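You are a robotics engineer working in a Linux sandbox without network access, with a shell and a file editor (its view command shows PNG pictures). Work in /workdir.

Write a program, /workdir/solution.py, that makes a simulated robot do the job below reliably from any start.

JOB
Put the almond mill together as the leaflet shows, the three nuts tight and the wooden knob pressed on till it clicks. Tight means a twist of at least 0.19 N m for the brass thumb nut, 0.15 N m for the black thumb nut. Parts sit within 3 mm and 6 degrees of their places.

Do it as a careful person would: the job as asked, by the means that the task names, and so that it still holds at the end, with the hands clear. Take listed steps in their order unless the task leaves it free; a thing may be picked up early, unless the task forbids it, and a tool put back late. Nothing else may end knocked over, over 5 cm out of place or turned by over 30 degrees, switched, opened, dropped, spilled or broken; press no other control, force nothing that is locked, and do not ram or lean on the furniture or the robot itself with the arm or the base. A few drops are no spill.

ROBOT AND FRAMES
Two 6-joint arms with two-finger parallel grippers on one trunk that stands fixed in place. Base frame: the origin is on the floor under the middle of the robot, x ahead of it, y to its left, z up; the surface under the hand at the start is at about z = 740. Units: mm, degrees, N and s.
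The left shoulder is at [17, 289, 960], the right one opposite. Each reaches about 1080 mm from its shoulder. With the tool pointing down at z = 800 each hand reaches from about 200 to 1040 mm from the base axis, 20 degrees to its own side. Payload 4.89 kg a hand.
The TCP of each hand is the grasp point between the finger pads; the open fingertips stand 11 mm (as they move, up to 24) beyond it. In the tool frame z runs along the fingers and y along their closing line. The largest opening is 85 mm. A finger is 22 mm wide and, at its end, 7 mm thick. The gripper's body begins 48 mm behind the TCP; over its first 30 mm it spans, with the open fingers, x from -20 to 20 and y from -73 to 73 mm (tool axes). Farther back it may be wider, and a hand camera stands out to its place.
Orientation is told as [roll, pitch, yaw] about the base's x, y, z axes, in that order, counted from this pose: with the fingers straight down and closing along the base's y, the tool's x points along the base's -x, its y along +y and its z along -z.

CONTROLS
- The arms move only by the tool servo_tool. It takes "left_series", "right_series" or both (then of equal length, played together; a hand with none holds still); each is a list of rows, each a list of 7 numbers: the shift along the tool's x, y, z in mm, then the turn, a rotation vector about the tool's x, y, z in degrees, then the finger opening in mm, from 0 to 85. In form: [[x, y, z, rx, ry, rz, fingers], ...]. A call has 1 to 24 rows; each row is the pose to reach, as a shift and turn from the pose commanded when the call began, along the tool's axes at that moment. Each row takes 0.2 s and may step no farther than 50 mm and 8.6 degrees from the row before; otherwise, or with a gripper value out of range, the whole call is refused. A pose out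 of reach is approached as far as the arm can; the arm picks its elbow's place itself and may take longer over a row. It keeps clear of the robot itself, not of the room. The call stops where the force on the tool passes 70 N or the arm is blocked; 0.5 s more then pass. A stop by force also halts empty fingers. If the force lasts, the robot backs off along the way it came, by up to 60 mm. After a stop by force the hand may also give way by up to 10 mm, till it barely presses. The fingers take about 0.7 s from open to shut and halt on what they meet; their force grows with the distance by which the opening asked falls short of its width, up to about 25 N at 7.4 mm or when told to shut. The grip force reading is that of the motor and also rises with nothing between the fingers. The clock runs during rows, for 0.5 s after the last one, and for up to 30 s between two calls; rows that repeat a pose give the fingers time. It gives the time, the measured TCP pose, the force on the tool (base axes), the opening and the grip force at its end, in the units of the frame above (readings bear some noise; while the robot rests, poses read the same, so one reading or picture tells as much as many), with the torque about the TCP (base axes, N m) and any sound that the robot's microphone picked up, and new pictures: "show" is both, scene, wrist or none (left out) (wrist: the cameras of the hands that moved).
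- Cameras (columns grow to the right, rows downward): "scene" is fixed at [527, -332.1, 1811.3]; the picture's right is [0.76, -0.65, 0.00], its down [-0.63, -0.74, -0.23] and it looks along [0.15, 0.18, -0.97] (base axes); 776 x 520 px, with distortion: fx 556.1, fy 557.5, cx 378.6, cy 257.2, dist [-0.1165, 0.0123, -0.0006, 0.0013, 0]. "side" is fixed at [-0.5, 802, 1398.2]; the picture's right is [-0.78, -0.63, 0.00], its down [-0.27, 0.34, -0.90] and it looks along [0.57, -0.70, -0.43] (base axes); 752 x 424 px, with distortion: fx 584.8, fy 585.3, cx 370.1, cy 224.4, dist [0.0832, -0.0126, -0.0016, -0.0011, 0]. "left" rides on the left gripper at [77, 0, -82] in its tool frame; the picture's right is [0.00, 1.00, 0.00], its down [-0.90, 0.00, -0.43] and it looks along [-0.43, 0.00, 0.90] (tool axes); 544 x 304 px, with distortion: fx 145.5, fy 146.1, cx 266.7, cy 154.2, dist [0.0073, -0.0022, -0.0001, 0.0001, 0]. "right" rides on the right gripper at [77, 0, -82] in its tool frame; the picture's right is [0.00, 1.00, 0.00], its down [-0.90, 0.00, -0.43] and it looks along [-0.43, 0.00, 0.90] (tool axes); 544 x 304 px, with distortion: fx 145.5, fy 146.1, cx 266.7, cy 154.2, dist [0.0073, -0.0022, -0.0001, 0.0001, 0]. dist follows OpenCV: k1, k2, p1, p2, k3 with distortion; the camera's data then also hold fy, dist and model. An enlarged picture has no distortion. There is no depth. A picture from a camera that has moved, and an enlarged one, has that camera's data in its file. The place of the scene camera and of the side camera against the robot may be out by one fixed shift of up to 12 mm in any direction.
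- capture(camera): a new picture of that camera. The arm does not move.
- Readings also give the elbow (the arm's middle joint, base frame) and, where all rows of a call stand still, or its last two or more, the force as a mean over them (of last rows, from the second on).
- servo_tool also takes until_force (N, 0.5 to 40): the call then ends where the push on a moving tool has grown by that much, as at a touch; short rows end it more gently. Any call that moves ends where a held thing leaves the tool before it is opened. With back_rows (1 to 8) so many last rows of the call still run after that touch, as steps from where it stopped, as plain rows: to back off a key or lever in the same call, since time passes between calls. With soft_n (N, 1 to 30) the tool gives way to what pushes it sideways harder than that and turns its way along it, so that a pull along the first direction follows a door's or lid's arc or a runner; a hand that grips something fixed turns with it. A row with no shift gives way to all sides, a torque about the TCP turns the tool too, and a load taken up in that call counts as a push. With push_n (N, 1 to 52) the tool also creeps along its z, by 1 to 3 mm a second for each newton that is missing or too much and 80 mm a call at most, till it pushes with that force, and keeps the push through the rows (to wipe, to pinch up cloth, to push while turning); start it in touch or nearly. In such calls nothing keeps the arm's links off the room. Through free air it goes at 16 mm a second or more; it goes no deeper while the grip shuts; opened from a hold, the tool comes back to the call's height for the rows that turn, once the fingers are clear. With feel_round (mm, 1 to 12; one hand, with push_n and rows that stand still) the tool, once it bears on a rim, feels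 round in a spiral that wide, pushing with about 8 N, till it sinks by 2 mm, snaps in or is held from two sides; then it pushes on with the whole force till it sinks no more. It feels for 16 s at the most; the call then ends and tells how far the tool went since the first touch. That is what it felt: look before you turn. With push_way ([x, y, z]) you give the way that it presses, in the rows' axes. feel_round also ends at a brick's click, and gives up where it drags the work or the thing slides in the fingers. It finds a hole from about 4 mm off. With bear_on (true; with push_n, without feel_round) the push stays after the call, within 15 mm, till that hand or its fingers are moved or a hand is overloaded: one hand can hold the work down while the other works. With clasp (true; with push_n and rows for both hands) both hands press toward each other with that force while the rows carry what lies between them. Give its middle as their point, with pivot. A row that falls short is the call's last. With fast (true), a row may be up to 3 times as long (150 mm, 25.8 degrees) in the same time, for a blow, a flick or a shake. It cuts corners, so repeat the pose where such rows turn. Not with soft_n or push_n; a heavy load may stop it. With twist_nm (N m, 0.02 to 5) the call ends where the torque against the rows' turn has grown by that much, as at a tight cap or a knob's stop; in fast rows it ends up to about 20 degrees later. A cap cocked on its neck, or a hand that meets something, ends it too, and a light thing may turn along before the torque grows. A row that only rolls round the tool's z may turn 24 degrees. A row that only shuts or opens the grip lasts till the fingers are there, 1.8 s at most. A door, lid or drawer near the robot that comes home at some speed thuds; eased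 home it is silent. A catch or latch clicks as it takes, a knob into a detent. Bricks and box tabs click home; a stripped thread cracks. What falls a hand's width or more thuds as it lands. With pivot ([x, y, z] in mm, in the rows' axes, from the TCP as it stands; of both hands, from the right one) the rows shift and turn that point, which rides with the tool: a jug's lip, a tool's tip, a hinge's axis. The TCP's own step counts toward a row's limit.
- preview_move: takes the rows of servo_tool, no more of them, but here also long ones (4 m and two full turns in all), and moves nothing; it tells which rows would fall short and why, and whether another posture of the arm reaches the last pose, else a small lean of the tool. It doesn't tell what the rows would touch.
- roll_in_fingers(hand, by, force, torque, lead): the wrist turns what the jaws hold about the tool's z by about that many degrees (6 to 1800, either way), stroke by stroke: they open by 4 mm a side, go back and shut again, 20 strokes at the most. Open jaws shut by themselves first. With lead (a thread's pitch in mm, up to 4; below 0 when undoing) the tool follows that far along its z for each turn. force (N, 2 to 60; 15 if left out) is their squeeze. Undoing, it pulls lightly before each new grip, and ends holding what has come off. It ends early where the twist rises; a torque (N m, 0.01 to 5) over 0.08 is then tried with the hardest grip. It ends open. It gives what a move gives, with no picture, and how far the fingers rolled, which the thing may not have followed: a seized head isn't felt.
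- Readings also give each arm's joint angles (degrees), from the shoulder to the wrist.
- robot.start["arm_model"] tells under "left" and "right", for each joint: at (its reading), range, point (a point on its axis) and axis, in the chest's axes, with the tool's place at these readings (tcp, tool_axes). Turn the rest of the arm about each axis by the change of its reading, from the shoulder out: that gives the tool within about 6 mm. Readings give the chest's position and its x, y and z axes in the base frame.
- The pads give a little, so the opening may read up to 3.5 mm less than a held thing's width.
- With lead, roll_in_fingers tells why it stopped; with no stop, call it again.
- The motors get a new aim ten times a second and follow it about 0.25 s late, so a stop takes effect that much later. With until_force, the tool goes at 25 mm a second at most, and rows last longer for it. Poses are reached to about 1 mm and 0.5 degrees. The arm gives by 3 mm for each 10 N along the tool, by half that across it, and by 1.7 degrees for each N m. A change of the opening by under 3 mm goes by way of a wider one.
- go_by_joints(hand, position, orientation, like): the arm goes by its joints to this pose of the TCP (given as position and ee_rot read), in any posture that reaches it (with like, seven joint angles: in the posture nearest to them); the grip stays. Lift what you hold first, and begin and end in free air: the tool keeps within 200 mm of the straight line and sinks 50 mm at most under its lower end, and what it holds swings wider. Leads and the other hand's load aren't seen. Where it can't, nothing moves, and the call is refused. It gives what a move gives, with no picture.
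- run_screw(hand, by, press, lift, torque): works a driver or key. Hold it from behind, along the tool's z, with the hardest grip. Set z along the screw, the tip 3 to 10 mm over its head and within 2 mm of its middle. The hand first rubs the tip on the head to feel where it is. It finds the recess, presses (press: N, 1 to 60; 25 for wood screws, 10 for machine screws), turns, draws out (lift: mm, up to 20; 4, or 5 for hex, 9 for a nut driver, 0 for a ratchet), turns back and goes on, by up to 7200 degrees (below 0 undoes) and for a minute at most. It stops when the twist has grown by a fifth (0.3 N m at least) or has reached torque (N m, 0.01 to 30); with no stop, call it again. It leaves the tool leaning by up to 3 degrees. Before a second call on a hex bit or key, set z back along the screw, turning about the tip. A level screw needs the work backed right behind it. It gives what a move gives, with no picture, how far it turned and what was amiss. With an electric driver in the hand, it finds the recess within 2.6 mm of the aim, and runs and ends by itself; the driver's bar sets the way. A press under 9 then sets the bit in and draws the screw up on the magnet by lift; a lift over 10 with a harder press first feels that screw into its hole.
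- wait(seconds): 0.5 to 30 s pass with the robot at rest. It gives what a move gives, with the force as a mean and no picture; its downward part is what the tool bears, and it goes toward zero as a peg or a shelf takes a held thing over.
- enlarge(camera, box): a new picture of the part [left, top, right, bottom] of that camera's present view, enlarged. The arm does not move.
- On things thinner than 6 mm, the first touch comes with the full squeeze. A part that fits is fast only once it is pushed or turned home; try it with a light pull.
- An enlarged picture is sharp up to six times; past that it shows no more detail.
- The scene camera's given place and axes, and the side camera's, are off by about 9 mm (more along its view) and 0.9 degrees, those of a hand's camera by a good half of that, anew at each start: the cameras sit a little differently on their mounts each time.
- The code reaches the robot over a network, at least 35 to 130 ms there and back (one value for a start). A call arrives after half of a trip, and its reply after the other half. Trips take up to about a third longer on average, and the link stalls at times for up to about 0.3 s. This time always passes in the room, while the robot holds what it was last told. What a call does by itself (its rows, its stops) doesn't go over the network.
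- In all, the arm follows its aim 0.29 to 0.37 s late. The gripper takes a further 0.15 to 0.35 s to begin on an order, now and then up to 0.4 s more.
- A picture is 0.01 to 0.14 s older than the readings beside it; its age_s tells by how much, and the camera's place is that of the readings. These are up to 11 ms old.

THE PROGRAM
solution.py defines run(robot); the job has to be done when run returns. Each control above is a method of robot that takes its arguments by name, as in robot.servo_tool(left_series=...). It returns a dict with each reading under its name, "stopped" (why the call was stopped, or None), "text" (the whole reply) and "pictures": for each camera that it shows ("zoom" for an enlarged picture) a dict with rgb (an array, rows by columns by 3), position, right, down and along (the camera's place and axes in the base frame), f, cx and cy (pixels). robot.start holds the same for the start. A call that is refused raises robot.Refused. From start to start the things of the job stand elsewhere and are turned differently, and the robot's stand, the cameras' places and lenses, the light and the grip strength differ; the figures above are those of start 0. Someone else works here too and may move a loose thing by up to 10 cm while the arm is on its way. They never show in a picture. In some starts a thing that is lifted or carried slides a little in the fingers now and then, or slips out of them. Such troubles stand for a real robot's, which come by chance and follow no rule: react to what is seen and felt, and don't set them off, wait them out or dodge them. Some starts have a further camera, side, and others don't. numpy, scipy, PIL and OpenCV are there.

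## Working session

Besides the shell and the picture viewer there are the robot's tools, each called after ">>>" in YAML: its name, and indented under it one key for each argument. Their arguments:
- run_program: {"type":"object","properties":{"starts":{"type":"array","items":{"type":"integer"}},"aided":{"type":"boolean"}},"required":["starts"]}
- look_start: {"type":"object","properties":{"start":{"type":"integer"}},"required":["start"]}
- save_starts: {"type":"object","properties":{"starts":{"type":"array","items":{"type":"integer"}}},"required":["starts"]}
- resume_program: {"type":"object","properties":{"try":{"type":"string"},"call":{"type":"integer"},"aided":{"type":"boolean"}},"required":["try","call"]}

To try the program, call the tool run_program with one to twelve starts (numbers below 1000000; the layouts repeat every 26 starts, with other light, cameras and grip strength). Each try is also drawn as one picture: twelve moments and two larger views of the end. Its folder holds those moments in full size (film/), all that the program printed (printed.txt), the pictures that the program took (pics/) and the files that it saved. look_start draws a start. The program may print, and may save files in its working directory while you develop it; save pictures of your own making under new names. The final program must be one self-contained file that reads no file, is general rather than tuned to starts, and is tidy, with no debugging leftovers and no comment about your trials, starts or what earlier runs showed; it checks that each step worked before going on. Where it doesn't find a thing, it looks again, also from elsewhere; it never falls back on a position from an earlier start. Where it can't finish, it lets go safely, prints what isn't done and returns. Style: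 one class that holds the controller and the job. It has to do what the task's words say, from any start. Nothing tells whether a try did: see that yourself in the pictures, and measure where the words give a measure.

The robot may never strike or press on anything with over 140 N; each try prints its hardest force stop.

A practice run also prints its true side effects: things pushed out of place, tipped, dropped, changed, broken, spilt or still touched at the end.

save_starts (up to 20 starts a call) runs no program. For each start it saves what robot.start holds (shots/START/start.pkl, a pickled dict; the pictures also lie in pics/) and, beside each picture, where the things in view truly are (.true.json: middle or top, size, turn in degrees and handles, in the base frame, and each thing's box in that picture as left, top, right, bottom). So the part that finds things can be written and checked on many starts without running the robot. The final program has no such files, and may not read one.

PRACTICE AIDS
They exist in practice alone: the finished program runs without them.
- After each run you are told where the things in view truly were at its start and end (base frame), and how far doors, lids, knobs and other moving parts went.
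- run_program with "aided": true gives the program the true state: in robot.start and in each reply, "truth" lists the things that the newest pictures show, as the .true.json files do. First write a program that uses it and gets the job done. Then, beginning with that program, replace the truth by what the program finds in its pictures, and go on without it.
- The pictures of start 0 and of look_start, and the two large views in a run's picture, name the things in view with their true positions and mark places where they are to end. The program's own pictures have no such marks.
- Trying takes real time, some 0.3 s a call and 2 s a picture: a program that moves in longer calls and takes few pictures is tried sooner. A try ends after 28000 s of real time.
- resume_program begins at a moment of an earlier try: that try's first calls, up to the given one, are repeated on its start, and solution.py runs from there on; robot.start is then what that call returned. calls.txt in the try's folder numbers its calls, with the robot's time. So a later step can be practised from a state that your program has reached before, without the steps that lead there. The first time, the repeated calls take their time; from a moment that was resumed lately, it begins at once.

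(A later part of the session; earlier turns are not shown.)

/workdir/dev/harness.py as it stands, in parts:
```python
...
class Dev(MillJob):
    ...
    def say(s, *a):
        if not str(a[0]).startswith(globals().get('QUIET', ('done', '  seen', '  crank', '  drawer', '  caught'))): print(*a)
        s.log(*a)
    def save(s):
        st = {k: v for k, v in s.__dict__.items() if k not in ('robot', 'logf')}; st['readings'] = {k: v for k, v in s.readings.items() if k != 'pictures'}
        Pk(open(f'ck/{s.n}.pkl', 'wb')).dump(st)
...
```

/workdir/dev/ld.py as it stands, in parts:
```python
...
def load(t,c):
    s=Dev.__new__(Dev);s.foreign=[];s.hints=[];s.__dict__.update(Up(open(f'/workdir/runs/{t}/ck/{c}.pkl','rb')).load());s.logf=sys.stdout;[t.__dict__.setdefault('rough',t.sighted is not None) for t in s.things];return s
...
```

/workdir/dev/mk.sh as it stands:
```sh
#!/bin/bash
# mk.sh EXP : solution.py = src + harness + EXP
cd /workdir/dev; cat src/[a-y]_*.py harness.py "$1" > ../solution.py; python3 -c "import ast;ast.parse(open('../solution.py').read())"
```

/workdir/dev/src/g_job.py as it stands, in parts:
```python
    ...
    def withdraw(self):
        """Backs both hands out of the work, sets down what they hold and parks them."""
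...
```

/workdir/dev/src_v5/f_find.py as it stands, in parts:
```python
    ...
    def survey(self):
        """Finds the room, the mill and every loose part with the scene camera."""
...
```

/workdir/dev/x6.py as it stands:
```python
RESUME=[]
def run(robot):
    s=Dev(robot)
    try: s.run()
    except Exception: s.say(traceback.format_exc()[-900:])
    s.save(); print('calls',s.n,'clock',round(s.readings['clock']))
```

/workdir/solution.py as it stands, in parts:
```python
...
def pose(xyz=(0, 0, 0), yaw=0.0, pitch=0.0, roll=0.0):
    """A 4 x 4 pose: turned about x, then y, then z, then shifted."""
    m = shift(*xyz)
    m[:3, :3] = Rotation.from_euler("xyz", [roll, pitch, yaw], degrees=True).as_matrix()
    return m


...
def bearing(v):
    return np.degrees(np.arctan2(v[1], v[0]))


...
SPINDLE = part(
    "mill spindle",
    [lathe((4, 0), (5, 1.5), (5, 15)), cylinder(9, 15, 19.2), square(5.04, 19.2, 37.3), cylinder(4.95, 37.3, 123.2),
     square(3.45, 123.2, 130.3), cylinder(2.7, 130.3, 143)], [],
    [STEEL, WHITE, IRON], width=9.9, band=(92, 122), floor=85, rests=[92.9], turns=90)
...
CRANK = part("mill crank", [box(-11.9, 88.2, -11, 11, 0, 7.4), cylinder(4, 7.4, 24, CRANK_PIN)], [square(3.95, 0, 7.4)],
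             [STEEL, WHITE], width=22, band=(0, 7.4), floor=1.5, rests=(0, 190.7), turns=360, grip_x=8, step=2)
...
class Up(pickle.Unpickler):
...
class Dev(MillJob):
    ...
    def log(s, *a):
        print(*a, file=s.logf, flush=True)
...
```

```bash
cd /workdir; grep -n "ROOMY_BEARING\|CRANK_BEARING\|CRANK_DROOP" dev/src/*.py; for d in runs/019_* runs/020_* runs/028_*; do echo "== $d"; grep -h "crank" $d/log.txt $d/printed.txt 2>/dev/null | grep -v "hold" | cut -c1-170 | head -5; done 2>/dev/null | head -120; cat dev/harness.py
```

```text
dev/src/b_parts.py:5:CRANK_BEARING, ROOMY_BEARING = -35.0, -52.0
dev/src/b_parts.py:6:CRANK_DROOP = 13.0
dev/src/g_job.py:468:            ends = [at, *(self.drooping(at, turn, CRANK_DROOP) for turn in (play, -play))]
dev/src/g_job.py:508:                       key=lambda s: abs(wrap(bearing(s[:3, 0]) - ROOMY_BEARING)))
dev/src/g_job.py:534:        droops = [0, 1.5] if any(t.kind is BLACK_NUT for t in self.mill()) else np.arange(0, CRANK_DROOP + 4, 2)
dev/src/g_job.py:592:            turn = wrap(CRANK_BEARING - bearing(self.built(CRANK).seat[:3, 0]))
dev/src/g_job.py:648:            ("the spindle", lambda: self.stack(SPINDLE, pose((0, 0, 49.5), ROOMY_BEARING), 15, [14])),
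== runs/019_start15
465 t738 fit_crank/lower_onto/bring/fetch/take/travel   R [662.2, -472.1, 818.4] [0.2, 0.3, -12.2] F[-0.4, 0.1, -0.2] T[-0.02, 0.02, 0.0] w34.8  
466 t738 fit_crank/lower_onto/bring/fetch/take/find_loose/look enlarge    
467 t739 fit_crank/lower_onto/bring/fetch/take/close_on   R [659.2, -473.8, 792.2] [-0.4, 0.1, -13.5] F[1.4, 0.5, -0.3] T[0.01, 0.02, 0.02] w34.8  
468 t741 fit_crank/lower_onto/bring/fetch/take/close_on/touch  {'until_force': 8} R [659.7, -474.1, 767.9] [0.1, -0.3, -13.5] F[0.1, 0.5, -0.2] T[0.02, -0.03, 0.0] w34.8 
469 t742 fit_crank/lower_onto/bring/fetch/take/close_on/set_fingers   R [659.7, -474.1, 767.8] [0.1, -0.3, -13.5] F[0.3, 1.0, -0.5] T[-0.02, -0.01, 0.01] w22.1  
== runs/019_start16
== runs/019_start3
435 t755 fit_crank/lower_onto/bring/fetch/take/travel   R [469.8, -225.7, 819.4] [-0.3, 0.0, 120.4] F[-0.2, 0.0, 0.9] T[-0.04, 0.0, 0.02] w33.8  
436 t755 fit_crank/lower_onto/bring/fetch/take/find_loose/look enlarge    
437 t757 fit_crank/lower_onto/bring/fetch/take/close_on   R [471.2, -225.1, 793.6] [0.2, -0.4, 120.3] F[0.4, 0.6, -1.1] T[0.02, 0.04, 0.0] w33.8  
438 t759 fit_crank/lower_onto/bring/fetch/take/close_on/touch  {'until_force': 8} R [471.7, -224.3, 765.9] [0.3, 0.3, 120.3] F[-0.2, 0.0, 0.6] T[0.0, -0.02, -0.01] w33.8 
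439 t760 fit_crank/lower_onto/bring/fetch/take/close_on/set_fingers   R [471.6, -224.3, 765.8] [0.2, 0.4, 120.3] F[-0.1, 0.2, 0.0] T[-0.02, 0.0, -0.01] w22.0  
== runs/019_start7
497 t779 t_crank/lower_onto/bring/fetch/free_up/set_aside/take/travel   R [726.4, -517.9, 822.3] [-0.2, 29.7, 18.7] F[0.6, 0.6, -0.2] T[-0.02, 0.01, -0.01] w40.0  
499 t780 crank/lower_onto/bring/fetch/free_up/set_aside/take/close_on   R [728.8, -515.2, 794.1] [0.3, 30.4, 18.9] F[0.0, -1.0, 0.5] T[-0.01, -0.02, 0.0] w40.0  
502 t784 fit_crank/lower_onto/bring/fetch/free_up/set_aside/take   R [730.5, -515.1, 803.2] [-0.1, 29.7, 18.7] F[-0.5, 1.2, -0.9] T[0.03, 0.01, 0.01] w22.4  
  slid mill crank 503 [ 0.81 -1.55  0.87 -0.99 -1.83  1.68] 0.4 0.54
506 t788 fit_crank/lower_onto/bring/fetch/free_up/set_aside/put_down   R [563.5, -321.3, 781.4] [0.0, 31.4, 33.5] F[0.2, 0.2, -1.6] T[0.02, 0.03, 0.01] w22.4  
== runs/020_start26
== runs/020_start27
== runs/020_start28
735 t1389 fit_crank/lower_onto/bring/fetch/take/travel   R [568.3, -322.9, 817.4] [0.0, -0.1, -32.4] F[-0.6, -0.2, -0.3] T[-0.01, 0.0, -0.02] w34.6  
736 t1389 fit_crank/lower_onto/bring/fetch/take/find_loose/look enlarge    
737 t1390 fit_crank/lower_onto/bring/fetch/take/close_on   R [568.8, -325.0, 794.2] [-0.2, 0.1, -31.6] F[0.9, 0.2, -1.0] T[0.01, 0.0, 0.0] w34.6  
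738 t1392 fit_crank/lower_onto/bring/fetch/take/close_on/touch  {'until_force': 8} R [569.6, -325.6, 766.9] [-0.2, 0.1, -31.5] F[1.2, -0.4, 0.3] T[0.02, 0.0, 0.01] w34.6 
739 t1394 fit_crank/lower_onto/bring/fetch/take/close_on/set_fingers   R [569.6, -325.5, 767.0] [-0.2, 0.1, -31.5] F[1.2, -0.2, 0.7] T[0.05, 0.04, 0.04] w21.9  
== runs/020_start30
421 t687 fit_crank/lower_onto/bring/fetch/take/park/travel   R [267.4, -291.1, 1062.4] [0.0, -0.1, 0.3] F[0.8, -1.8, 0.5] T[-0.02, -0.01, 0.03] w34.5  
422 t691 fit_crank/lower_onto/bring/fetch/take/travel   L [472.1, -351.7, 814.0] [0.1, 0.6, -71.1] F[-0.2, -0.2, 1.1] T[0.02, 0.0, 0.02] w34.2  
423 t691 fit_crank/lower_onto/bring/fetch/take/find_loose/look enlarge    
424 t692 fit_crank/lower_onto/bring/fetch/take/close_on   L [464.2, -357.9, 794.6] [-0.1, -0.2, -71.6] F[-0.1, 0.1, 0.0] T[-0.03, 0.01, -0.04] w34.2  
425 t694 fit_crank/lower_onto/bring/fetch/take/close_on/touch  {'until_force': 8} L [464.4, -356.4, 766.1] [-0.1, -0.2, -71.6] F[-0.4, -0.4, -0.6] T[0.0, 0.0, 0.0] w34.2 
== runs/020_start31
479 t760 fit_crank/lower_onto/bring/fetch/take/travel   R [631.4, -56.1, 819.1] [-0.3, 0.3, 9.5] F[0.0, 1.0, 0.3] T[0.01, 0.01, -0.03] w34.3  
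480 t760 fit_crank/lower_onto/bring/fetch/take/find_loose/look enlarge    
481 t761 fit_crank/lower_onto/bring/fetch/take/close_on   R [634.4, -54.8, 792.8] [0.3, -0.3, 10.3] F[0.2, -0.6, -0.5] T[0.02, 0.03, 0.02] w34.3  
482 t763 fit_crank/lower_onto/bring/fetch/take/close_on/touch  {'until_force': 8} R [634.4, -54.9, 767.4] [0.2, 0.1, 10.3] F[-0.9, -0.3, -0.9] T[0.02, 0.01, -0.01] w34.3 
483 t764 fit_crank/lower_onto/bring/fetch/take/close_on/set_fingers   R [634.4, -55.0, 767.6] [0.2, 0.1, 10.3] F[0.5, -0.1, -0.1] T[0.03, 0.02, 0.02] w22.0  
== runs/020_start32
== runs/020_start34
472 t783 fit_crank/lower_onto/bring/fetch/take/travel   R [708.6, -325.5, 818.9] [0.1, 0.2, -3.8] F[0.2, -0.1, 0.2] T[0.01, -0.04, 0.02] w34.1  
473 t783 fit_crank/lower_onto/bring/fetch/take/find_loose/look enlarge    
474 t785 fit_crank/lower_onto/bring/fetch/take/close_on   R [708.2, -327.8, 794.0] [-0.2, 0.0, -3.3] F[0.4, -0.4, -0.2] T[-0.03, -0.01, 0.0] w34.1  
475 t786 fit_crank/lower_onto/bring/fetch/take/close_on/touch  {'until_force': 8} R [710.0, -326.2, 765.1] [-0.2, 0.0, -3.8] F[0.3, 1.3, -0.5] T[0.02, 0.0, 0.01] w34.1  
476 t788 fit_crank/lower_onto/bring/fetch/take/close_on/set_fingers   R [710.1, -326.2, 765.2] [-0.2, 0.0, -3.8] F[-0.3, 0.6, -0.2] T[-0.01, -0.06, -0.01] w22.0  
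== runs/020_start42
== runs/028_start40
437 t811 fit_crank/lower_onto/bring/fetch/take/travel   R [513.1, -56.8, 856.8] [0.0, 0.0, 125.8] F[-0.4, 0.2, -0.8] T[-0.05, -0.03, -0.02] w34.5  
438 t812 fit_crank/lower_onto/bring/fetch/take/travel   R [502.9, -50.8, 819.4] [-0.1, 0.0, 125.8] F[-0.5, 0.5, 0.1] T[0.0, 0.0, 0.01] w34.5  
439 t812 fit_crank/lower_onto/bring/fetch/take/find_loose/look enlarge    
440 t814 fit_crank/lower_onto/bring/fetch/take/close_on   R [501.1, -48.1, 792.9] [0.1, 0.0, 126.2] F[-0.1, 1.4, 0.6] T[0.01, 0.03, 0.0] w34.5  
441 t815 fit_crank/lower_onto/bring/fetch/take/close_on/touch  {'until_force': 8} R [501.5, -52.0, 763.6] [0.1, 0.0, 125.6] F[0.0, -0.4, 0.5] T[0.02, -0.02, -0.02] w34.5 
== runs/028_start43
451 t810 fit_crank/lower_onto/bring/fetch/take/travel   L [520.4, -309.9, 817.0] [0.0, -0.2, 30.5] F[-0.6, 0.9, -0.3] T[-0.02, 0.02, 0.0] w34.6  
452 t810 fit_crank/lower_onto/bring/fetch/take/find_loose/look enlarge    
453 t817 fit_crank/lower_onto/bring/fetch/take/close_on   L [519.7, -309.2, 793.5] [0.0, -0.2, 30.5] F[1.0, 0.2, -0.4] T[-0.01, -0.01, 0.03] w34.6  
454 t819 fit_crank/lower_onto/bring/fetch/take/close_on/touch  {'until_force': 8} L [520.0, -309.4, 766.7] [0.2, 0.3, 30.5] F[-0.9, 0.0, 0.8] T[-0.03, 0.01, 0.0] w34.6  
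455 t820 fit_crank/lower_onto/bring/fetch/take/close_on/set_fingers   L [520.1, -309.4, 766.8] [0.2, 0.3, 30.5] F[-0.5, 0.0, -0.2] T[0.03, -0.07, 0.01] w22.0  
== runs/028_start44
458 t792 fit_crank/lower_onto/bring/fetch/take/park/travel   L [270.7, 290.4, 1061.9] [-0.3, 0.0, 0.0] F[0.0, -0.2, 1.2] T[-0.01, -0.02, -0.02] w35.3  
459 t794 fit_crank/lower_onto/bring/fetch/take/travel   R [532.4, -439.4, 819.4] [-0.1, -15.0, -53.5] F[0.8, -0.8, 0.4] T[0.02, 0.0, -0.03] w34.2  
460 t794 fit_crank/lower_onto/bring/fetch/take/find_loose/look enlarge    
461 t803 fit_crank/lower_onto/bring/fetch/take/close_on   R [533.5, -439.6, 795.4] [0.0, -15.2, -54.0] F[0.0, -0.1, -0.2] T[0.0, 0.02, 0.01] w34.2  
462 t805 fit_crank/lower_onto/bring/fetch/take/close_on/touch  {'until_force': 8} R [533.9, -440.6, 769.4] [0.1, -15.2, -54.0] F[-0.6, 0.4, 0.3] T[0.02, 0.03, 0.0] w34.2 
== runs/028_start45
466 t764 fit_crank/lower_onto/bring/fetch/take/travel   L [580.1, -202.2, 818.2] [0.2, -0.3, -21.6] F[0.0, -0.3, -0.1] T[-0.03, 0.02, -0.02] w34.3  
467 t764 fit_crank/lower_onto/bring/fetch/take/find_loose/look enlarge    
468 t765 fit_crank/lower_onto/bring/fetch/take/close_on   L [581.9, -199.9, 793.5] [0.3, 0.2, -21.1] F[0.4, -0.8, 0.7] T[0.02, 0.03, 0.01] w34.3  
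469 t767 fit_crank/lower_onto/bring/fetch/take/close_on/touch  {'until_force': 8} L [585.2, -199.9, 767.3] [-0.4, -0.1, -20.6] F[0.0, -0.8, -0.1] T[0.03, -0.01, -0.05] w3
470 t768 fit_crank/lower_onto/bring/fetch/take/close_on/set_fingers   L [585.2, -199.9, 767.3] [-0.4, -0.2, -20.5] F[0.5, -0.7, 0.5] T[-0.01, 0.01, 0.06] w21.9  
== runs/028_start52
455 t769 fit_crank/lower_onto/bring/fetch/take/travel   R [612.7, -269.6, 818.0] [0.1, -0.1, 41.4] F[-0.3, 0.3, -0.3] T[0.01, -0.03, 0.01] w35.1  
456 t769 fit_crank/lower_onto/bring/fetch/take/find_loose/look enlarge    
457 t777 fit_crank/lower_onto/bring/fetch/take/close_on   R [613.8, -270.7, 793.8] [0.1, -0.1, 41.4] F[-0.7, 0.1, -0.4] T[-0.01, -0.02, 0.0] w35.1  
458 t779 fit_crank/lower_onto/bring/fetch/take/close_on/touch  {'until_force': 8} R [614.0, -272.1, 765.0] [0.1, -0.1, 41.9] F[0.2, -0.1, -0.3] T[0.04, 0.02, 0.03] w35.1 
459 t781 fit_crank/lower_onto/bring/fetch/take/close_on/set_fingers   R [613.9, -272.1, 765.0] [0.1, -0.1, 41.9] F[-0.4, 0.4, -0.1] T[0.02, -0.02, -0.02] w22.3  
== runs/028_start58
477 t818 fit_crank/lower_onto/bring/fetch/take/travel   R [683.8, -342.7, 923.3] [0.0, 0.1, -92.4] F[0.1, -0.5, -0.2] T[0.03, -0.01, 0.0] w34.9  
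478 t819 fit_crank/lower_onto/bring/fetch/take/travel   R [671.0, -396.3, 819.2] [0.0, 0.1, -92.4] F[-0.1, -0.9, -0.1] T[0.01, 0.0, 0.03] w34.9  
479 t819 fit_crank/lower_onto/bring/fetch/take/find_loose/look enlarge    
480 t820 fit_crank/lower_onto/bring/fetch/take/close_on   R [673.1, -393.4, 792.4] [-0.1, 0.0, -92.4] F[-1.1, 0.1, -0.1] T[0.01, 0.03, 0.0] w34.9  
481 t822 fit_crank/lower_onto/bring/fetch/take/close_on/touch  {'until_force': 8} R [671.4, -393.4, 766.5] [0.2, -0.4, -93.4] F[0.3, 0.4, -0.4] T[-0.01, 0.04, 0.02] w34.9
== runs/028_start68
== runs/028_start89
470 t796 fit_crank/lower_onto/bring/fetch/take/travel   R [656.0, -55.3, 820.4] [0.1, -0.1, -20.4] F[0.0, 0.5, 0.2] T[-0.04, 0.02, 0.02] w34.9  
471 t796 fit_crank/lower_onto/bring/fetch/take/find_loose/look enlarge    
  at 471 fit_crank/lower_onto/bring/fetch/take/find_loose
482 t821 fit_crank/lower_onto/bring/fetch/take/travel   R [665.1, -9.5, 816.7] [0.1, 0.1, 108.7] F[0.4, -0.5, -0.7] T[0.01, -0.01, -0.01] w34.9  
483 t821 fit_crank/lower_onto/bring/fetch/take/find_loose/look enlarge    


# ================================================================ DEV
import sys, pickle, os, time, glob, traceback, json
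np.set_printoptions(suppress=True, precision=2, linewidth=170)
KINDS = {k.name: k for k in (BODY, DRAWER, BUSH, SPINDLE, CONE, RING, HOPPER, BRIDGE, BRASS_NUT, COLLAR, CRANK, BLACK_NUT, KNOB, BLOCK, LEAFLET)}
def truth_pose(t):
    k = KINDS[t['name']]; at = pose([*t['centre'][:2], t['foot_top_z'][0]], t['yaw'])
    if k is DRAWER: at = at @ spin(90) @ shift(-28.5)
    if k is CRANK: at = at @ shift(-38.1)
    return at
class Pk(pickle.Pickler):
    def persistent_id(s, o):
        return o.name if isinstance(o, Rec) and getattr(o, 'name', None) in KINDS and hasattr(o, 'creases') else None
class Up(pickle.Unpickler):
    def persistent_load(s, n): return KINDS[n]
_refine = refine
DBG = Rec(n=0, job=None)
def overlay(view, edges, at, name, note=''):
    im = view.rgb[..., ::-1].astype(np.uint8).copy()
    if len(edges.points):
        for q in edge_pixels(view, edges, at)[0]: cv2.circle(im, tuple(np.int32(np.clip(q * 16, -1e6, 1e6))), 9, (0, 0, 255), -1, cv2.LINE_AA, 4)
    cv2.putText(im, note, (2, 12), 0, .42, (255, 255, 0)); os.makedirs('fit', exist_ok=True); cv2.imwrite(f'fit/{name}.jpg', im)
_match = match
def report(view, edges, f):
    if DBG.job is not None and not getattr(DBG, 'quiet', False):
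        DBG.n += 1; who = '/'.join(x.name for x in traceback.extract_stack()[-4:-2])
        note = f'{DBG.job.n}.{DBG.n} {who} sup {f.support:.2f} n {f.count}'
        overlay(view, edges, f.pose, f'{DBG.job.n:03d}_{DBG.n}', note); DBG.job.log('  fit', note, f.x, '->', f.pose[:3, 3], round(bearing(f.pose[:3, 0]), 1))
    return f
def refine(view, edges, *a, **k):
    return report(view, edges, _refine(view, edges, *a, **k))
def match(view, edges, *a):
    DBG.quiet = True; f = _match(view, edges, *a); DBG.quiet = False
    return report(view, edges, f)
class Dev(MillJob):
    def __init__(s, robot):
        DBG.job = s; s.logf = open('log.txt', 'w'); os.makedirs('ck', exist_ok=True)
        if 'arm_model' in robot.start and robot.start.get('clock', 0) == 0:
            MillJob.__init__(s, robot); s.n = 0; s.resumed = False
        else:
            cands = []
            for t, c in RESUME:
                st = Up(open(f'/workdir/runs/{t}/ck/{c}.pkl', 'rb')).load()
                cands.append((abs(st['readings']['clock'] - robot.start.get('clock', st['readings']['clock'])) + sum(length(np.subtract(st['readings'][h + '_position'], robot.start.get(h + '_position', st['readings'][h + '_position']))) for h in SIDES), len(cands), st))
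            s.foreign = []; s.hints = []; s.__dict__.update(min(cands)[2]); [t.__dict__.setdefault('rough', t.sighted is not None) for t in s.things]; s.robot = robot; s.resumed = True; s.readings.update(robot.start)
    def log(s, *a):
        print(*a, file=s.logf, flush=True)
    def say(s, *a):
        if not str(a[0]).startswith(globals().get('QUIET', ('done', '  seen', '  crank', '  drawer', '  caught'))): print(*a)
        s.log(*a)
    def save(s):
        st = {k: v for k, v in s.__dict__.items() if k not in ('robot', 'logf')}; st['readings'] = {k: v for k, v in s.readings.items() if k != 'pictures'}
        Pk(open(f'ck/{s.n}.pkl', 'wb')).dump(st)
    def call(s, control, **a):
        s.save(); r = MillJob.call(s, control, **a); s.n += 1; DBG.n = 0
        who = '/'.join(f.name for f in traceback.extract_stack()[:-1] if f.name not in ('play', 'line', '<module>', 'run', 'call', '_run_module_as_main', '_run_code', 'look_at'))[-60:]
        hs = [h for h in SIDES if h + '_series' in a or a.get('hand') == h]
        o = {k: v for k, v in a.items() if not k.endswith('series') and k not in ('box', 'hand', 'camera')}
        txt = [l for l in r['text'].split('\n') if not l.startswith(('left', 'right', 'clock', 'chest', 'hardest press', 'picture', 'truth'))] if hs or control == 'wait' else ''
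        s.last = (f"{s.n} t{s.readings['clock']:.0f} {who} {control if control != 'servo_tool' else ''} {o or ''} " + ' '.join(
            f"{h[0].upper()} {r[h + '_position']} {r[h + '_ee_rot']} F{r[h + '_contact_force']} T{r[h + '_wrist_torque']} w{r[h + '_width']}" for h in hs) + f" {r['stopped'] or ''} {' | '.join(txt)[:400]}")
        s.log(s.last); return r
    def seed(s):
        s.things = [make_thing(KINDS[t['name']], truth_pose(t)) for t in s.readings['truth'] if t['name'] in KINDS]
        s.body = [t for t in s.things if t.kind is BODY][0]; s.body.margin = 0.7; s.body.seat = shift()
    def true_off(s, thing, at):
        c = [t for t in s.readings.get('truth') or [] if t['name'] == thing.kind.name]
        if not c: return ''
        t = min(c, key=lambda t: length((truth_pose(t) - at)[:3, 3])); d = (truth_pose(t) - at)[:3, 3]
        return f"T{d} yaw {wrap(bearing(truth_pose(t)[:3, 0]) - bearing(at[:3, 0]), thing.kind.turns or 1):.0f} tilt {t['tilt']}"
    def true_hold(s, hand): return s.true_off(s.load[hand], s.load[hand].pose)
    wh = []
    def where(s): s.wh = s.wh + [s.stage]; return '/'.join(f.name for f in traceback.extract_tb(sys.exc_info()[2])[1:])
    def stop_here(s):
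        s.save(); return s.stage >= globals().get('STOP', 99) or s.wh.count(s.stage) >= globals().get('MOST', 3)
    def first(s, kind):
        return [t for t in s.things if t.kind is kind and t.seat is None][0]
    def show(s, *kinds):
        for t in s.readings.get('truth') or []:
            if any(t['name'] == k.name for k in kinds):
                rel = inv(s.body.pose) @ truth_pose(t); s.say('   T', t['name'], rel[:3, 3], 'yaw', round(bearing(rel[:3, 0])), 'tilt', t['tilt'])
```

```bash
cd /workdir/dev; cat > /tmp/q.py <<'E'
exec(open('/workdir/solution.py').read())
import re
for d in sorted(glob.glob('/workdir/runs/019_*')+glob.glob('/workdir/runs/020_*')+glob.glob('/workdir/runs/028_*')):
    L=open(d+'/log.txt').read().split('\n')
    n=[int(l.split()[-2]) for l in L if l.startswith('done the crank')]
    m=[int(l.split()[-2]) for l in L if l.startswith('done the black')]
    if not n: continue
    st=Up(open(f'{d}/ck/{n[0]}.pkl','rb')).load()
    g=lambda k:[round(bearing(t.seat[:3,0])) for t in st['things'] if t.kind.name==k.name and t.seat is not None]
    print(d[-12:],'body',st['body'].pose[:2,3].round(),round(bearing(st['body'].pose[:3,0])),'spindle',g(SPINDLE),'crank',g(CRANK),bool(m))
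E
python3 /tmp/q.py
```

```text
/019_start15 body [ 747. -155.] -90 spindle [144] crank [-127] True
s/019_start3 body [707. -77.] -94 spindle [147] crank [-33] True
s/019_start7 body [ 755. -120.] -90 spindle [145] crank [-124] True
/020_start28 body [ 727. -154.] -89 spindle [144] crank [-125] True
/020_start30 body [ 676. -135.] -44 spindle [144] crank [-126] True
/020_start31 body [ 765. -206.] -92 spindle [-123] crank [-132] True
/020_start34 body [ 678. -101.] -94 spindle [145] crank [-37] True
/028_start40 body [ 728. -162.] -30 spindle [144] crank [-125] True
/028_start43 body [605. -71.] -90 spindle [-125] crank [-37] True
/028_start44 body [662. -60.] -90 spindle [151] crank [-22] False
/028_start45 body [567. -12.] -92 spindle [147] crank [-33] True
/028_start52 body [744. -94.] -23 spindle [148] crank [-123] True
/028_start58 body [760. -37.] -84 spindle [151] crank [-31] True
/028_start89 body [ 805. -120.] -90 spindle [146] crank [-125] True
```

```bash
cd /workdir/dev; sed -i 's/CRANK_BEARING, ROOMY_BEARING = -35.0, -52.0/CRANK_BEARING, ROOMY_BEARING = -35.0, -128.0/' src/b_parts.py; ./mk.sh x6.py; rm -f /tmp/fp*.pkl; export OMP_NUM_THREADS=1; (timeout 570 python3 fake.py 0 1 2 3 4 5 6 7 8 9 > /tmp/f0.txt 2>&1 &  timeout 570 python3 fake.py 10 11 12 13 14 15 16 17 18 19 > /tmp/f1.txt 2>&1; wait); cut -c1-230 /tmp/f0.txt /tmp/f1.txt | grep -v "^survey\|^calls"
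```

```text
== 0
The mill is put together.
57s hopp:r0 draw:r0 draw:r15 bush:l0 spin:l0 cone:l45 ring:l45 hopp:r30 brid:r0 nut:r0 nut:r30 nut:l0 bush:l0 coll:r0 cran:r0 nut:r0 nut:l0 cran:r67 knob:r0 [1, 3, 3, 1, 1, 1, 1, 1, 1, 1, 0, 1, 0, 0]
== 1
The mill is put together.
54s cran:r0 draw:l0 draw:l15 bush:r0 spin:l0 cone:r45 ring:r45 hopp:r30 brid:r0 nut:r0 nut:r0 bush:l0 coll:r15 cran:r0 nut:r0 cran:l67 knob:r15 [1, 2, 1, 1, 1, 1, 1, 1, 1, 1, 0, 1, 1, 0]
== 2
The mill is put together.
52s nut:l0 draw:l0 draw:l15 bush:r0 spin:r0 cone:r45 ring:r45 hopp:r30 brid:r15 nut:r0 nut:r30 nut:l0 bush:l15 coll:r0 cran:r0 nut:r0 cran:l67 knob:r0 [3, 4, 1, 3, 2, 1, 3, 1, 0, 3, 1, 1, 0, 0]
== 3
The mill is put together.
42s draw:r0 draw:r15 bush:r0 spin:l0 cone:l0 cone:l45 ring:l45 hopp:r30 brid:r0 nut:r0 nut:r0 bush:l0 coll:r0 cran:r0 nut:r0 cran:l67 knob:r0 [2, 2, 1, 0, 0, 1, 0, 0, 1, 1, 0, 0, 0, 1]
== 4
The mill is put together.
51s draw:r0 draw:r15 bush:r0 spin:r0 cone:l45 ring:l60 hopp:r30 brid:r0 nut:r0 nut:r0 bush:l0 coll:r0 cran:r0 nut:l0 cran:r67 knob:r0 [6, 1, 2, 3, 1, 1, 1, 0, 1, 1, 1, 0, 1, 1]
== 5
The mill is put together.
52s draw:l0 draw:l15 bush:r0 spin:r30 cone:r45 ring:r45 hopp:r30 brid:r0 nut:r0 nut:r0 bush:l30 coll:r15 cran:r0 nut:r0 cran:l67 knob:r0 [1, 1, 1, 2, 0, 1, 2, 0, 0, 1, 1, 0, 0, 0]
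== 6
The mill is put together.
55s draw:l0 draw:l15 bush:l0 spin:l0 cone:l45 ring:l60 hopp:r30 brid:r0 nut:r0 nut:r0 bush:l0 coll:r0 cran:r0 nut:r0 cran:l67 knob:r0 [2, 1, 3, 1, 1, 1, 1, 1, 1, 1, 1, 1, 0, 0]
== 7
The mill is put together.
86s draw:l0 draw:l15 bush:r0 spin:l15 cone:l45 ring:l45 hopp:r30 brid:r0 nut:r0 nut:r0 bush:r60 bush:r30 coll:r0 cran:r30 cran:r0 nut:l0 nut:r0 cran:l67 knob:r0 [1, 3, 2, 3, 0, 4, 2, 1, 2, 1, 2, 2, 3, 2]
== 8
The mill is put together.
58s cone:l0 draw:l0 draw:l15 bush:l0 spin:l0 cone:l45 ring:l45 hopp:r30 brid:r0 nut:r0 nut:l0 bush:l0 coll:r15 cran:r0 nut:r0 cran:l67 knob:l0 [2, 5, 0, 3, 1, 2, 4, 1, 1, 1, 4, 1, 1, 1]
== 10
The mill is put together.
65s nut:l0 draw:l0 draw:l15 bush:l0 bush:l0 spin:l0 cone:l45 ring:l45 hopp:r30 brid:r0 nut:r0 nut:r15 nut:l0 bush:l0 coll:r0 cran:r0 nut:r0 cran:l67 knob:l0 [1, 4, 1, 2, 1, 1, 1, 2, 2, 2, 1, 1, 1, 1]
== 11
The mill is put together.
65s hopp:l0 draw:l0 draw:l15 bush:l60 spin:l15 cone:l45 ring:l45 hopp:l30 brid:r0 nut:r15 nut:r0 nut:r30 nut:r0 bush:l15 coll:r0 cran:r0 nut:l15 nut:r0 cran:l67 knob:r0 [3, 3, 1, 2, 2, 1, 3, 3, 2, 1, 1, 1, 0, 1]
== 12
The mill is put together.
42s draw:l0 draw:l15 bush:l0 spin:l0 cone:l45 ring:l45 hopp:r30 brid:r0 nut:r0 nut:r15 nut:r0 bush:r0 coll:r0 cran:r0 nut:r0 cran:l67 knob:r0 [1, 2, 1, 1, 1, 3, 2, 2, 3, 1, 1, 2, 1, 3]
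== 13
The mill is put together.
39s draw:l0 draw:l15 bush:l0 spin:l0 cone:l45 ring:l60 hopp:r30 brid:r15 nut:r0 nut:r15 nut:l0 bush:l0 coll:r0 cran:r0 nut:r0 cran:l67 knob:r0 [2, 1, 1, 0, 2, 2, 1, 1, 2, 3, 1, 0, 1, 1]
== 14
The mill is put together.
54s draw:r0 draw:r15 bush:r0 spin:r0 cone:l45 ring:r60 hopp:r30 brid:r0 nut:r0 nut:r0 bush:r0 coll:r15 cran:r0 nut:l0 nut:r0 cran:l67 knob:r0 [3, 5, 2, 1, 0, 1, 2, 1, 5, 1, 1, 2, 3, 1]
== 15
The mill is put together.
77s draw:l0 draw:l15 bush:r0 spin:l15 cone:l45 ring:l45 hopp:r30 brid:r30 brid:r0 nut:r0 nut:l0 bush:l15 coll:r15 cran:r0 nut:r0 cran:l67 knob:r0 [3, 6, 1, 2, 1, 2, 4, 0, 1, 2, 2, 2, 0, 1]
== 16
slid to [678.1 -59.5 740. ]
The mill is put together.
73s draw:l0 cone:l0 body:r0 draw:r0 draw:r0 bush:l0 spin:l0 cone:l45 ring:l45 hopp:r30 brid:r15 nut:r15 nut:l0 nut:r30 nut:r0 bush:l0 coll:r0 cran:r0 nut:r0 cran:l67 knob:r15 [2, 2, 4, 2, 1, 1, 2, 1, 1, 0, 2, 1, 1, 1]
== 17
The mill is put together.
61s draw:l0 draw:l15 bush:l0 spin:l0 cone:r45 ring:r45 hopp:r30 brid:r0 nut:r0 nut:l0 bush:l0 coll:l0 cran:r0 nut:r0 cran:l67 knob:r0 [4, 6, 2, 2, 1, 3, 1, 1, 2, 3, 1, 2, 0, 2]
== 18
The mill is put together.
68s draw:l0 draw:l0 bush:l0 spin:l0 cone:r45 ring:r45 hopp:r30 brid:r0 nut:l0 nut:r30 nut:l0 bush:l0 coll:l0 cran:r15 nut:r0 cran:l67 knob:l0 [2, 1, 2, 1, 1, 2, 1, 2, 2, 1, 1, 1, 1, 1]
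```

```bash
cd /workdir/dev; grep -n "^done\|Trouble" ../runs/028_start44/log.txt | tail -5; cat > x10.py <<'E'
RESUME=[('028_start44',524),('025_start61',45),('025_start63',188),('024_start35',208),('024_start36',216),('024_start39',210)]
MORE=5
QUIET=('zzz',)
def run(robot):
    global STOP
    s=Dev(robot); STOP=s.stage+MORE; s.wh=[]
    try:
        if s.stage<12: s.withdraw(); s.survey()
        s.run()
    except Exception: s.say(traceback.format_exc()[-900:])
    s.save(); print('calls',s.n,'clock',round(s.readings['clock']))
E
./mk.sh x10.py; sed -n 1,5p ../runs/028_start44/calls.txt | cut -c1-150; grep -n "^52[2-6] " ../runs/028_start44/log.txt | cut -c1-200
```

```text
524:done the first brass nut 315 552
641:done the second brass nut 407 723
681:done the upper bush 434 757
721:done the red collar 457 787
784:done the crank 498 844
1 2.4 s servo_tool
2 4.9 s servo_tool
3 5.0 s enlarge
4 5.1 s enlarge
5 5.3 s enlarge
831:522 t886 withdraw/put_back/put_down/let_go/set_fingers   L [604.3, 125.1, 769.2] [0.1, 0.1, 30.1] F[1.1, -0.3, 0.2] T[0.02, 0.0, 0.02] w32.7  
832:523 t888 withdraw/put_back/put_down/let_go   L [604.3, 125.1, 818.4] [0.1, 0.0, 30.1] F[0.2, -0.7, 0.4] T[0.0, 0.03, 0.0] w32.7  
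833:524 t890 withdraw/park/travel   L [270.2, 290.8, 1060.9] [-0.5, -0.2, 0.0] F[-0.2, -0.7, -0.5] T[-0.02, 0.03, -0.01] w32.7  
834:525 t890 survey/chart_bench enlarge    
835:526 t890 survey/chart_bench enlarge    
```

```bash
cd /workdir/dev; sed -i 's/if s.stage<12: s.withdraw(); s.survey()/s.withdraw(); s.survey()/' x10.py; ./mk.sh x10.py
```

```text
(no output)
```

>>> resume_program:
  try: "028_start44"
  call: 524
  aided: true

```text
start 44: the program ran to its end; ended at 1116 s after 134 calls; force stops 0; side effects: none; picture: runs/029_start44/film.png
truly, at the start (base frame, mm): mill body middle [662.0, -60.0, 821.0], turned -90.0 degrees; flour drawer middle [529.0, 165.0, 760.0], turned -7.0 degrees; bronze bush middle [798.0, 262.0, 748.0], turned -117.0 degrees; mill spindle middle [777.0, 99.0, 816.0], turned -80.0 degrees; grinding cone middle [729.0, -181.0, 751.0], turned -92.0 degrees; grinding ring middle [667.0, 277.0, 755.0], turned 163.0 degrees; mill hopper middle [776.0, -440.0, 766.0], turned -97.0 degrees; mill bridge middle [683.0, -295.0, 744.0], turned 168.0 degrees; bronze bush middle [622.0, 204.0, 748.0], turned 85.0 degrees; red collar middle [641.0, -214.0, 746.0], turned -131.0 degrees; mill crank middle [550.0, -462.0, 752.0], turned -54.0 degrees; brass thumb nut middle [555.0, -230.0, 747.0], turned 90.0 degrees; brass thumb nut middle [678.0, -490.0, 747.0], turned 45.0 degrees; black thumb nut middle [494.0, -126.0, 749.0], turned -125.0 degrees; wooden knob middle [540.0, 4.0, 759.0], turned -23.0 degrees; parts block middle [768.0, 148.0, 750.0], turned -80.0 degrees
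truly, at the end (base frame, mm): mill body middle [662.0, -60.0, 821.0], turned -90.0 degrees; flour drawer middle [645.0, -60.0, 768.0], turned -90.0 degrees; bronze bush middle [661.0, -61.0, 892.0], turned -167.0 degrees; mill spindle middle [661.0, -61.0, 861.0], turned -132.0 degrees; grinding cone middle [661.0, -60.0, 820.0], turned 139.0 degrees; grinding ring middle [662.0, -61.0, 811.0], turned 148.0 degrees; mill hopper middle [662.0, -60.0, 844.0], turned -52.0 degrees; mill bridge middle [661.0, -60.0, 888.0], turned -90.0 degrees; bronze bush middle [662.0, -60.0, 796.0], turned 27.0 degrees; red collar middle [661.0, -61.0, 907.0], turned -122.0 degrees; mill crank middle [639.0, -93.0, 925.0], turned -125.0 degrees; brass thumb nut middle [662.0, -122.0, 899.0], turned 97.0 degrees; brass thumb nut middle [661.0, 2.0, 899.0], turned 85.0 degrees; black thumb nut middle [660.0, -62.0, 931.0], turned 151.0 degrees; wooden knob middle [617.0, -124.0, 940.0], turned -28.0 degrees
survey [] []
  crank [ 0.36  0.65  2.21 -0.08 11.09  0.21] 0.91 160 T[ -1.83  -1.07 -17.24] yaw -0 tilt 12
  crank [ 0.55  1.23  2.37  0.15 11.46 -0.28] 0.89 236 T[ -1.89  -0.57 -17.4 ] yaw -0 tilt 12
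  seen black thumb nut [ 0.02 -1.53 -0.09 -0.1  -0.04  0.  ] 0.69 151 T[-1.77 -0.58  0.57] yaw -0 tilt 1
done the black nut 614 1061
  crank [ 1.46 -0.18 -0.22  0.14  0.19 -0.17] 0.83 173 T[-0.29 -0.19 -0.81] yaw 0 tilt 1
  crank [1.8  0.09 0.01 0.19 0.91 0.31] 0.9 170 T[ 0.01  0.   -1.04] yaw -0 tilt 1
done turning the crank 624 1074
  crank [ 1.22 -0.19  0.9   0.1   1.91  0.24] 0.82 161 T[-0.05 -0.86 -1.93] yaw -1 tilt 1
  crank [ 1.86 -0.26  1.    0.01  0.08 -0.49] 0.94 114 T[ 0.26 -0.48 -2.02] yaw -0 tilt 1
  seen wooden knob [ 2.09  0.18  0.11  0.16  0.32 -0.  ] 0.81 147 T[-1.2  -1.51 -0.43] yaw -0 tilt 1
done the knob 654 1108
  crank [ 2.24  0.2   0.49  0.36 -0.26 -0.59] 0.87 112 T[ 0.15  0.22 -1.52] yaw 0 tilt 1
done turning the crank back 657 1112
The mill is put together.
calls 658 clock 1116
```

```bash
cd /workdir/dev; ./mk.sh x6.py; rm -rf src_v6; cp -r src src_v6
```

```text
(no output)
```

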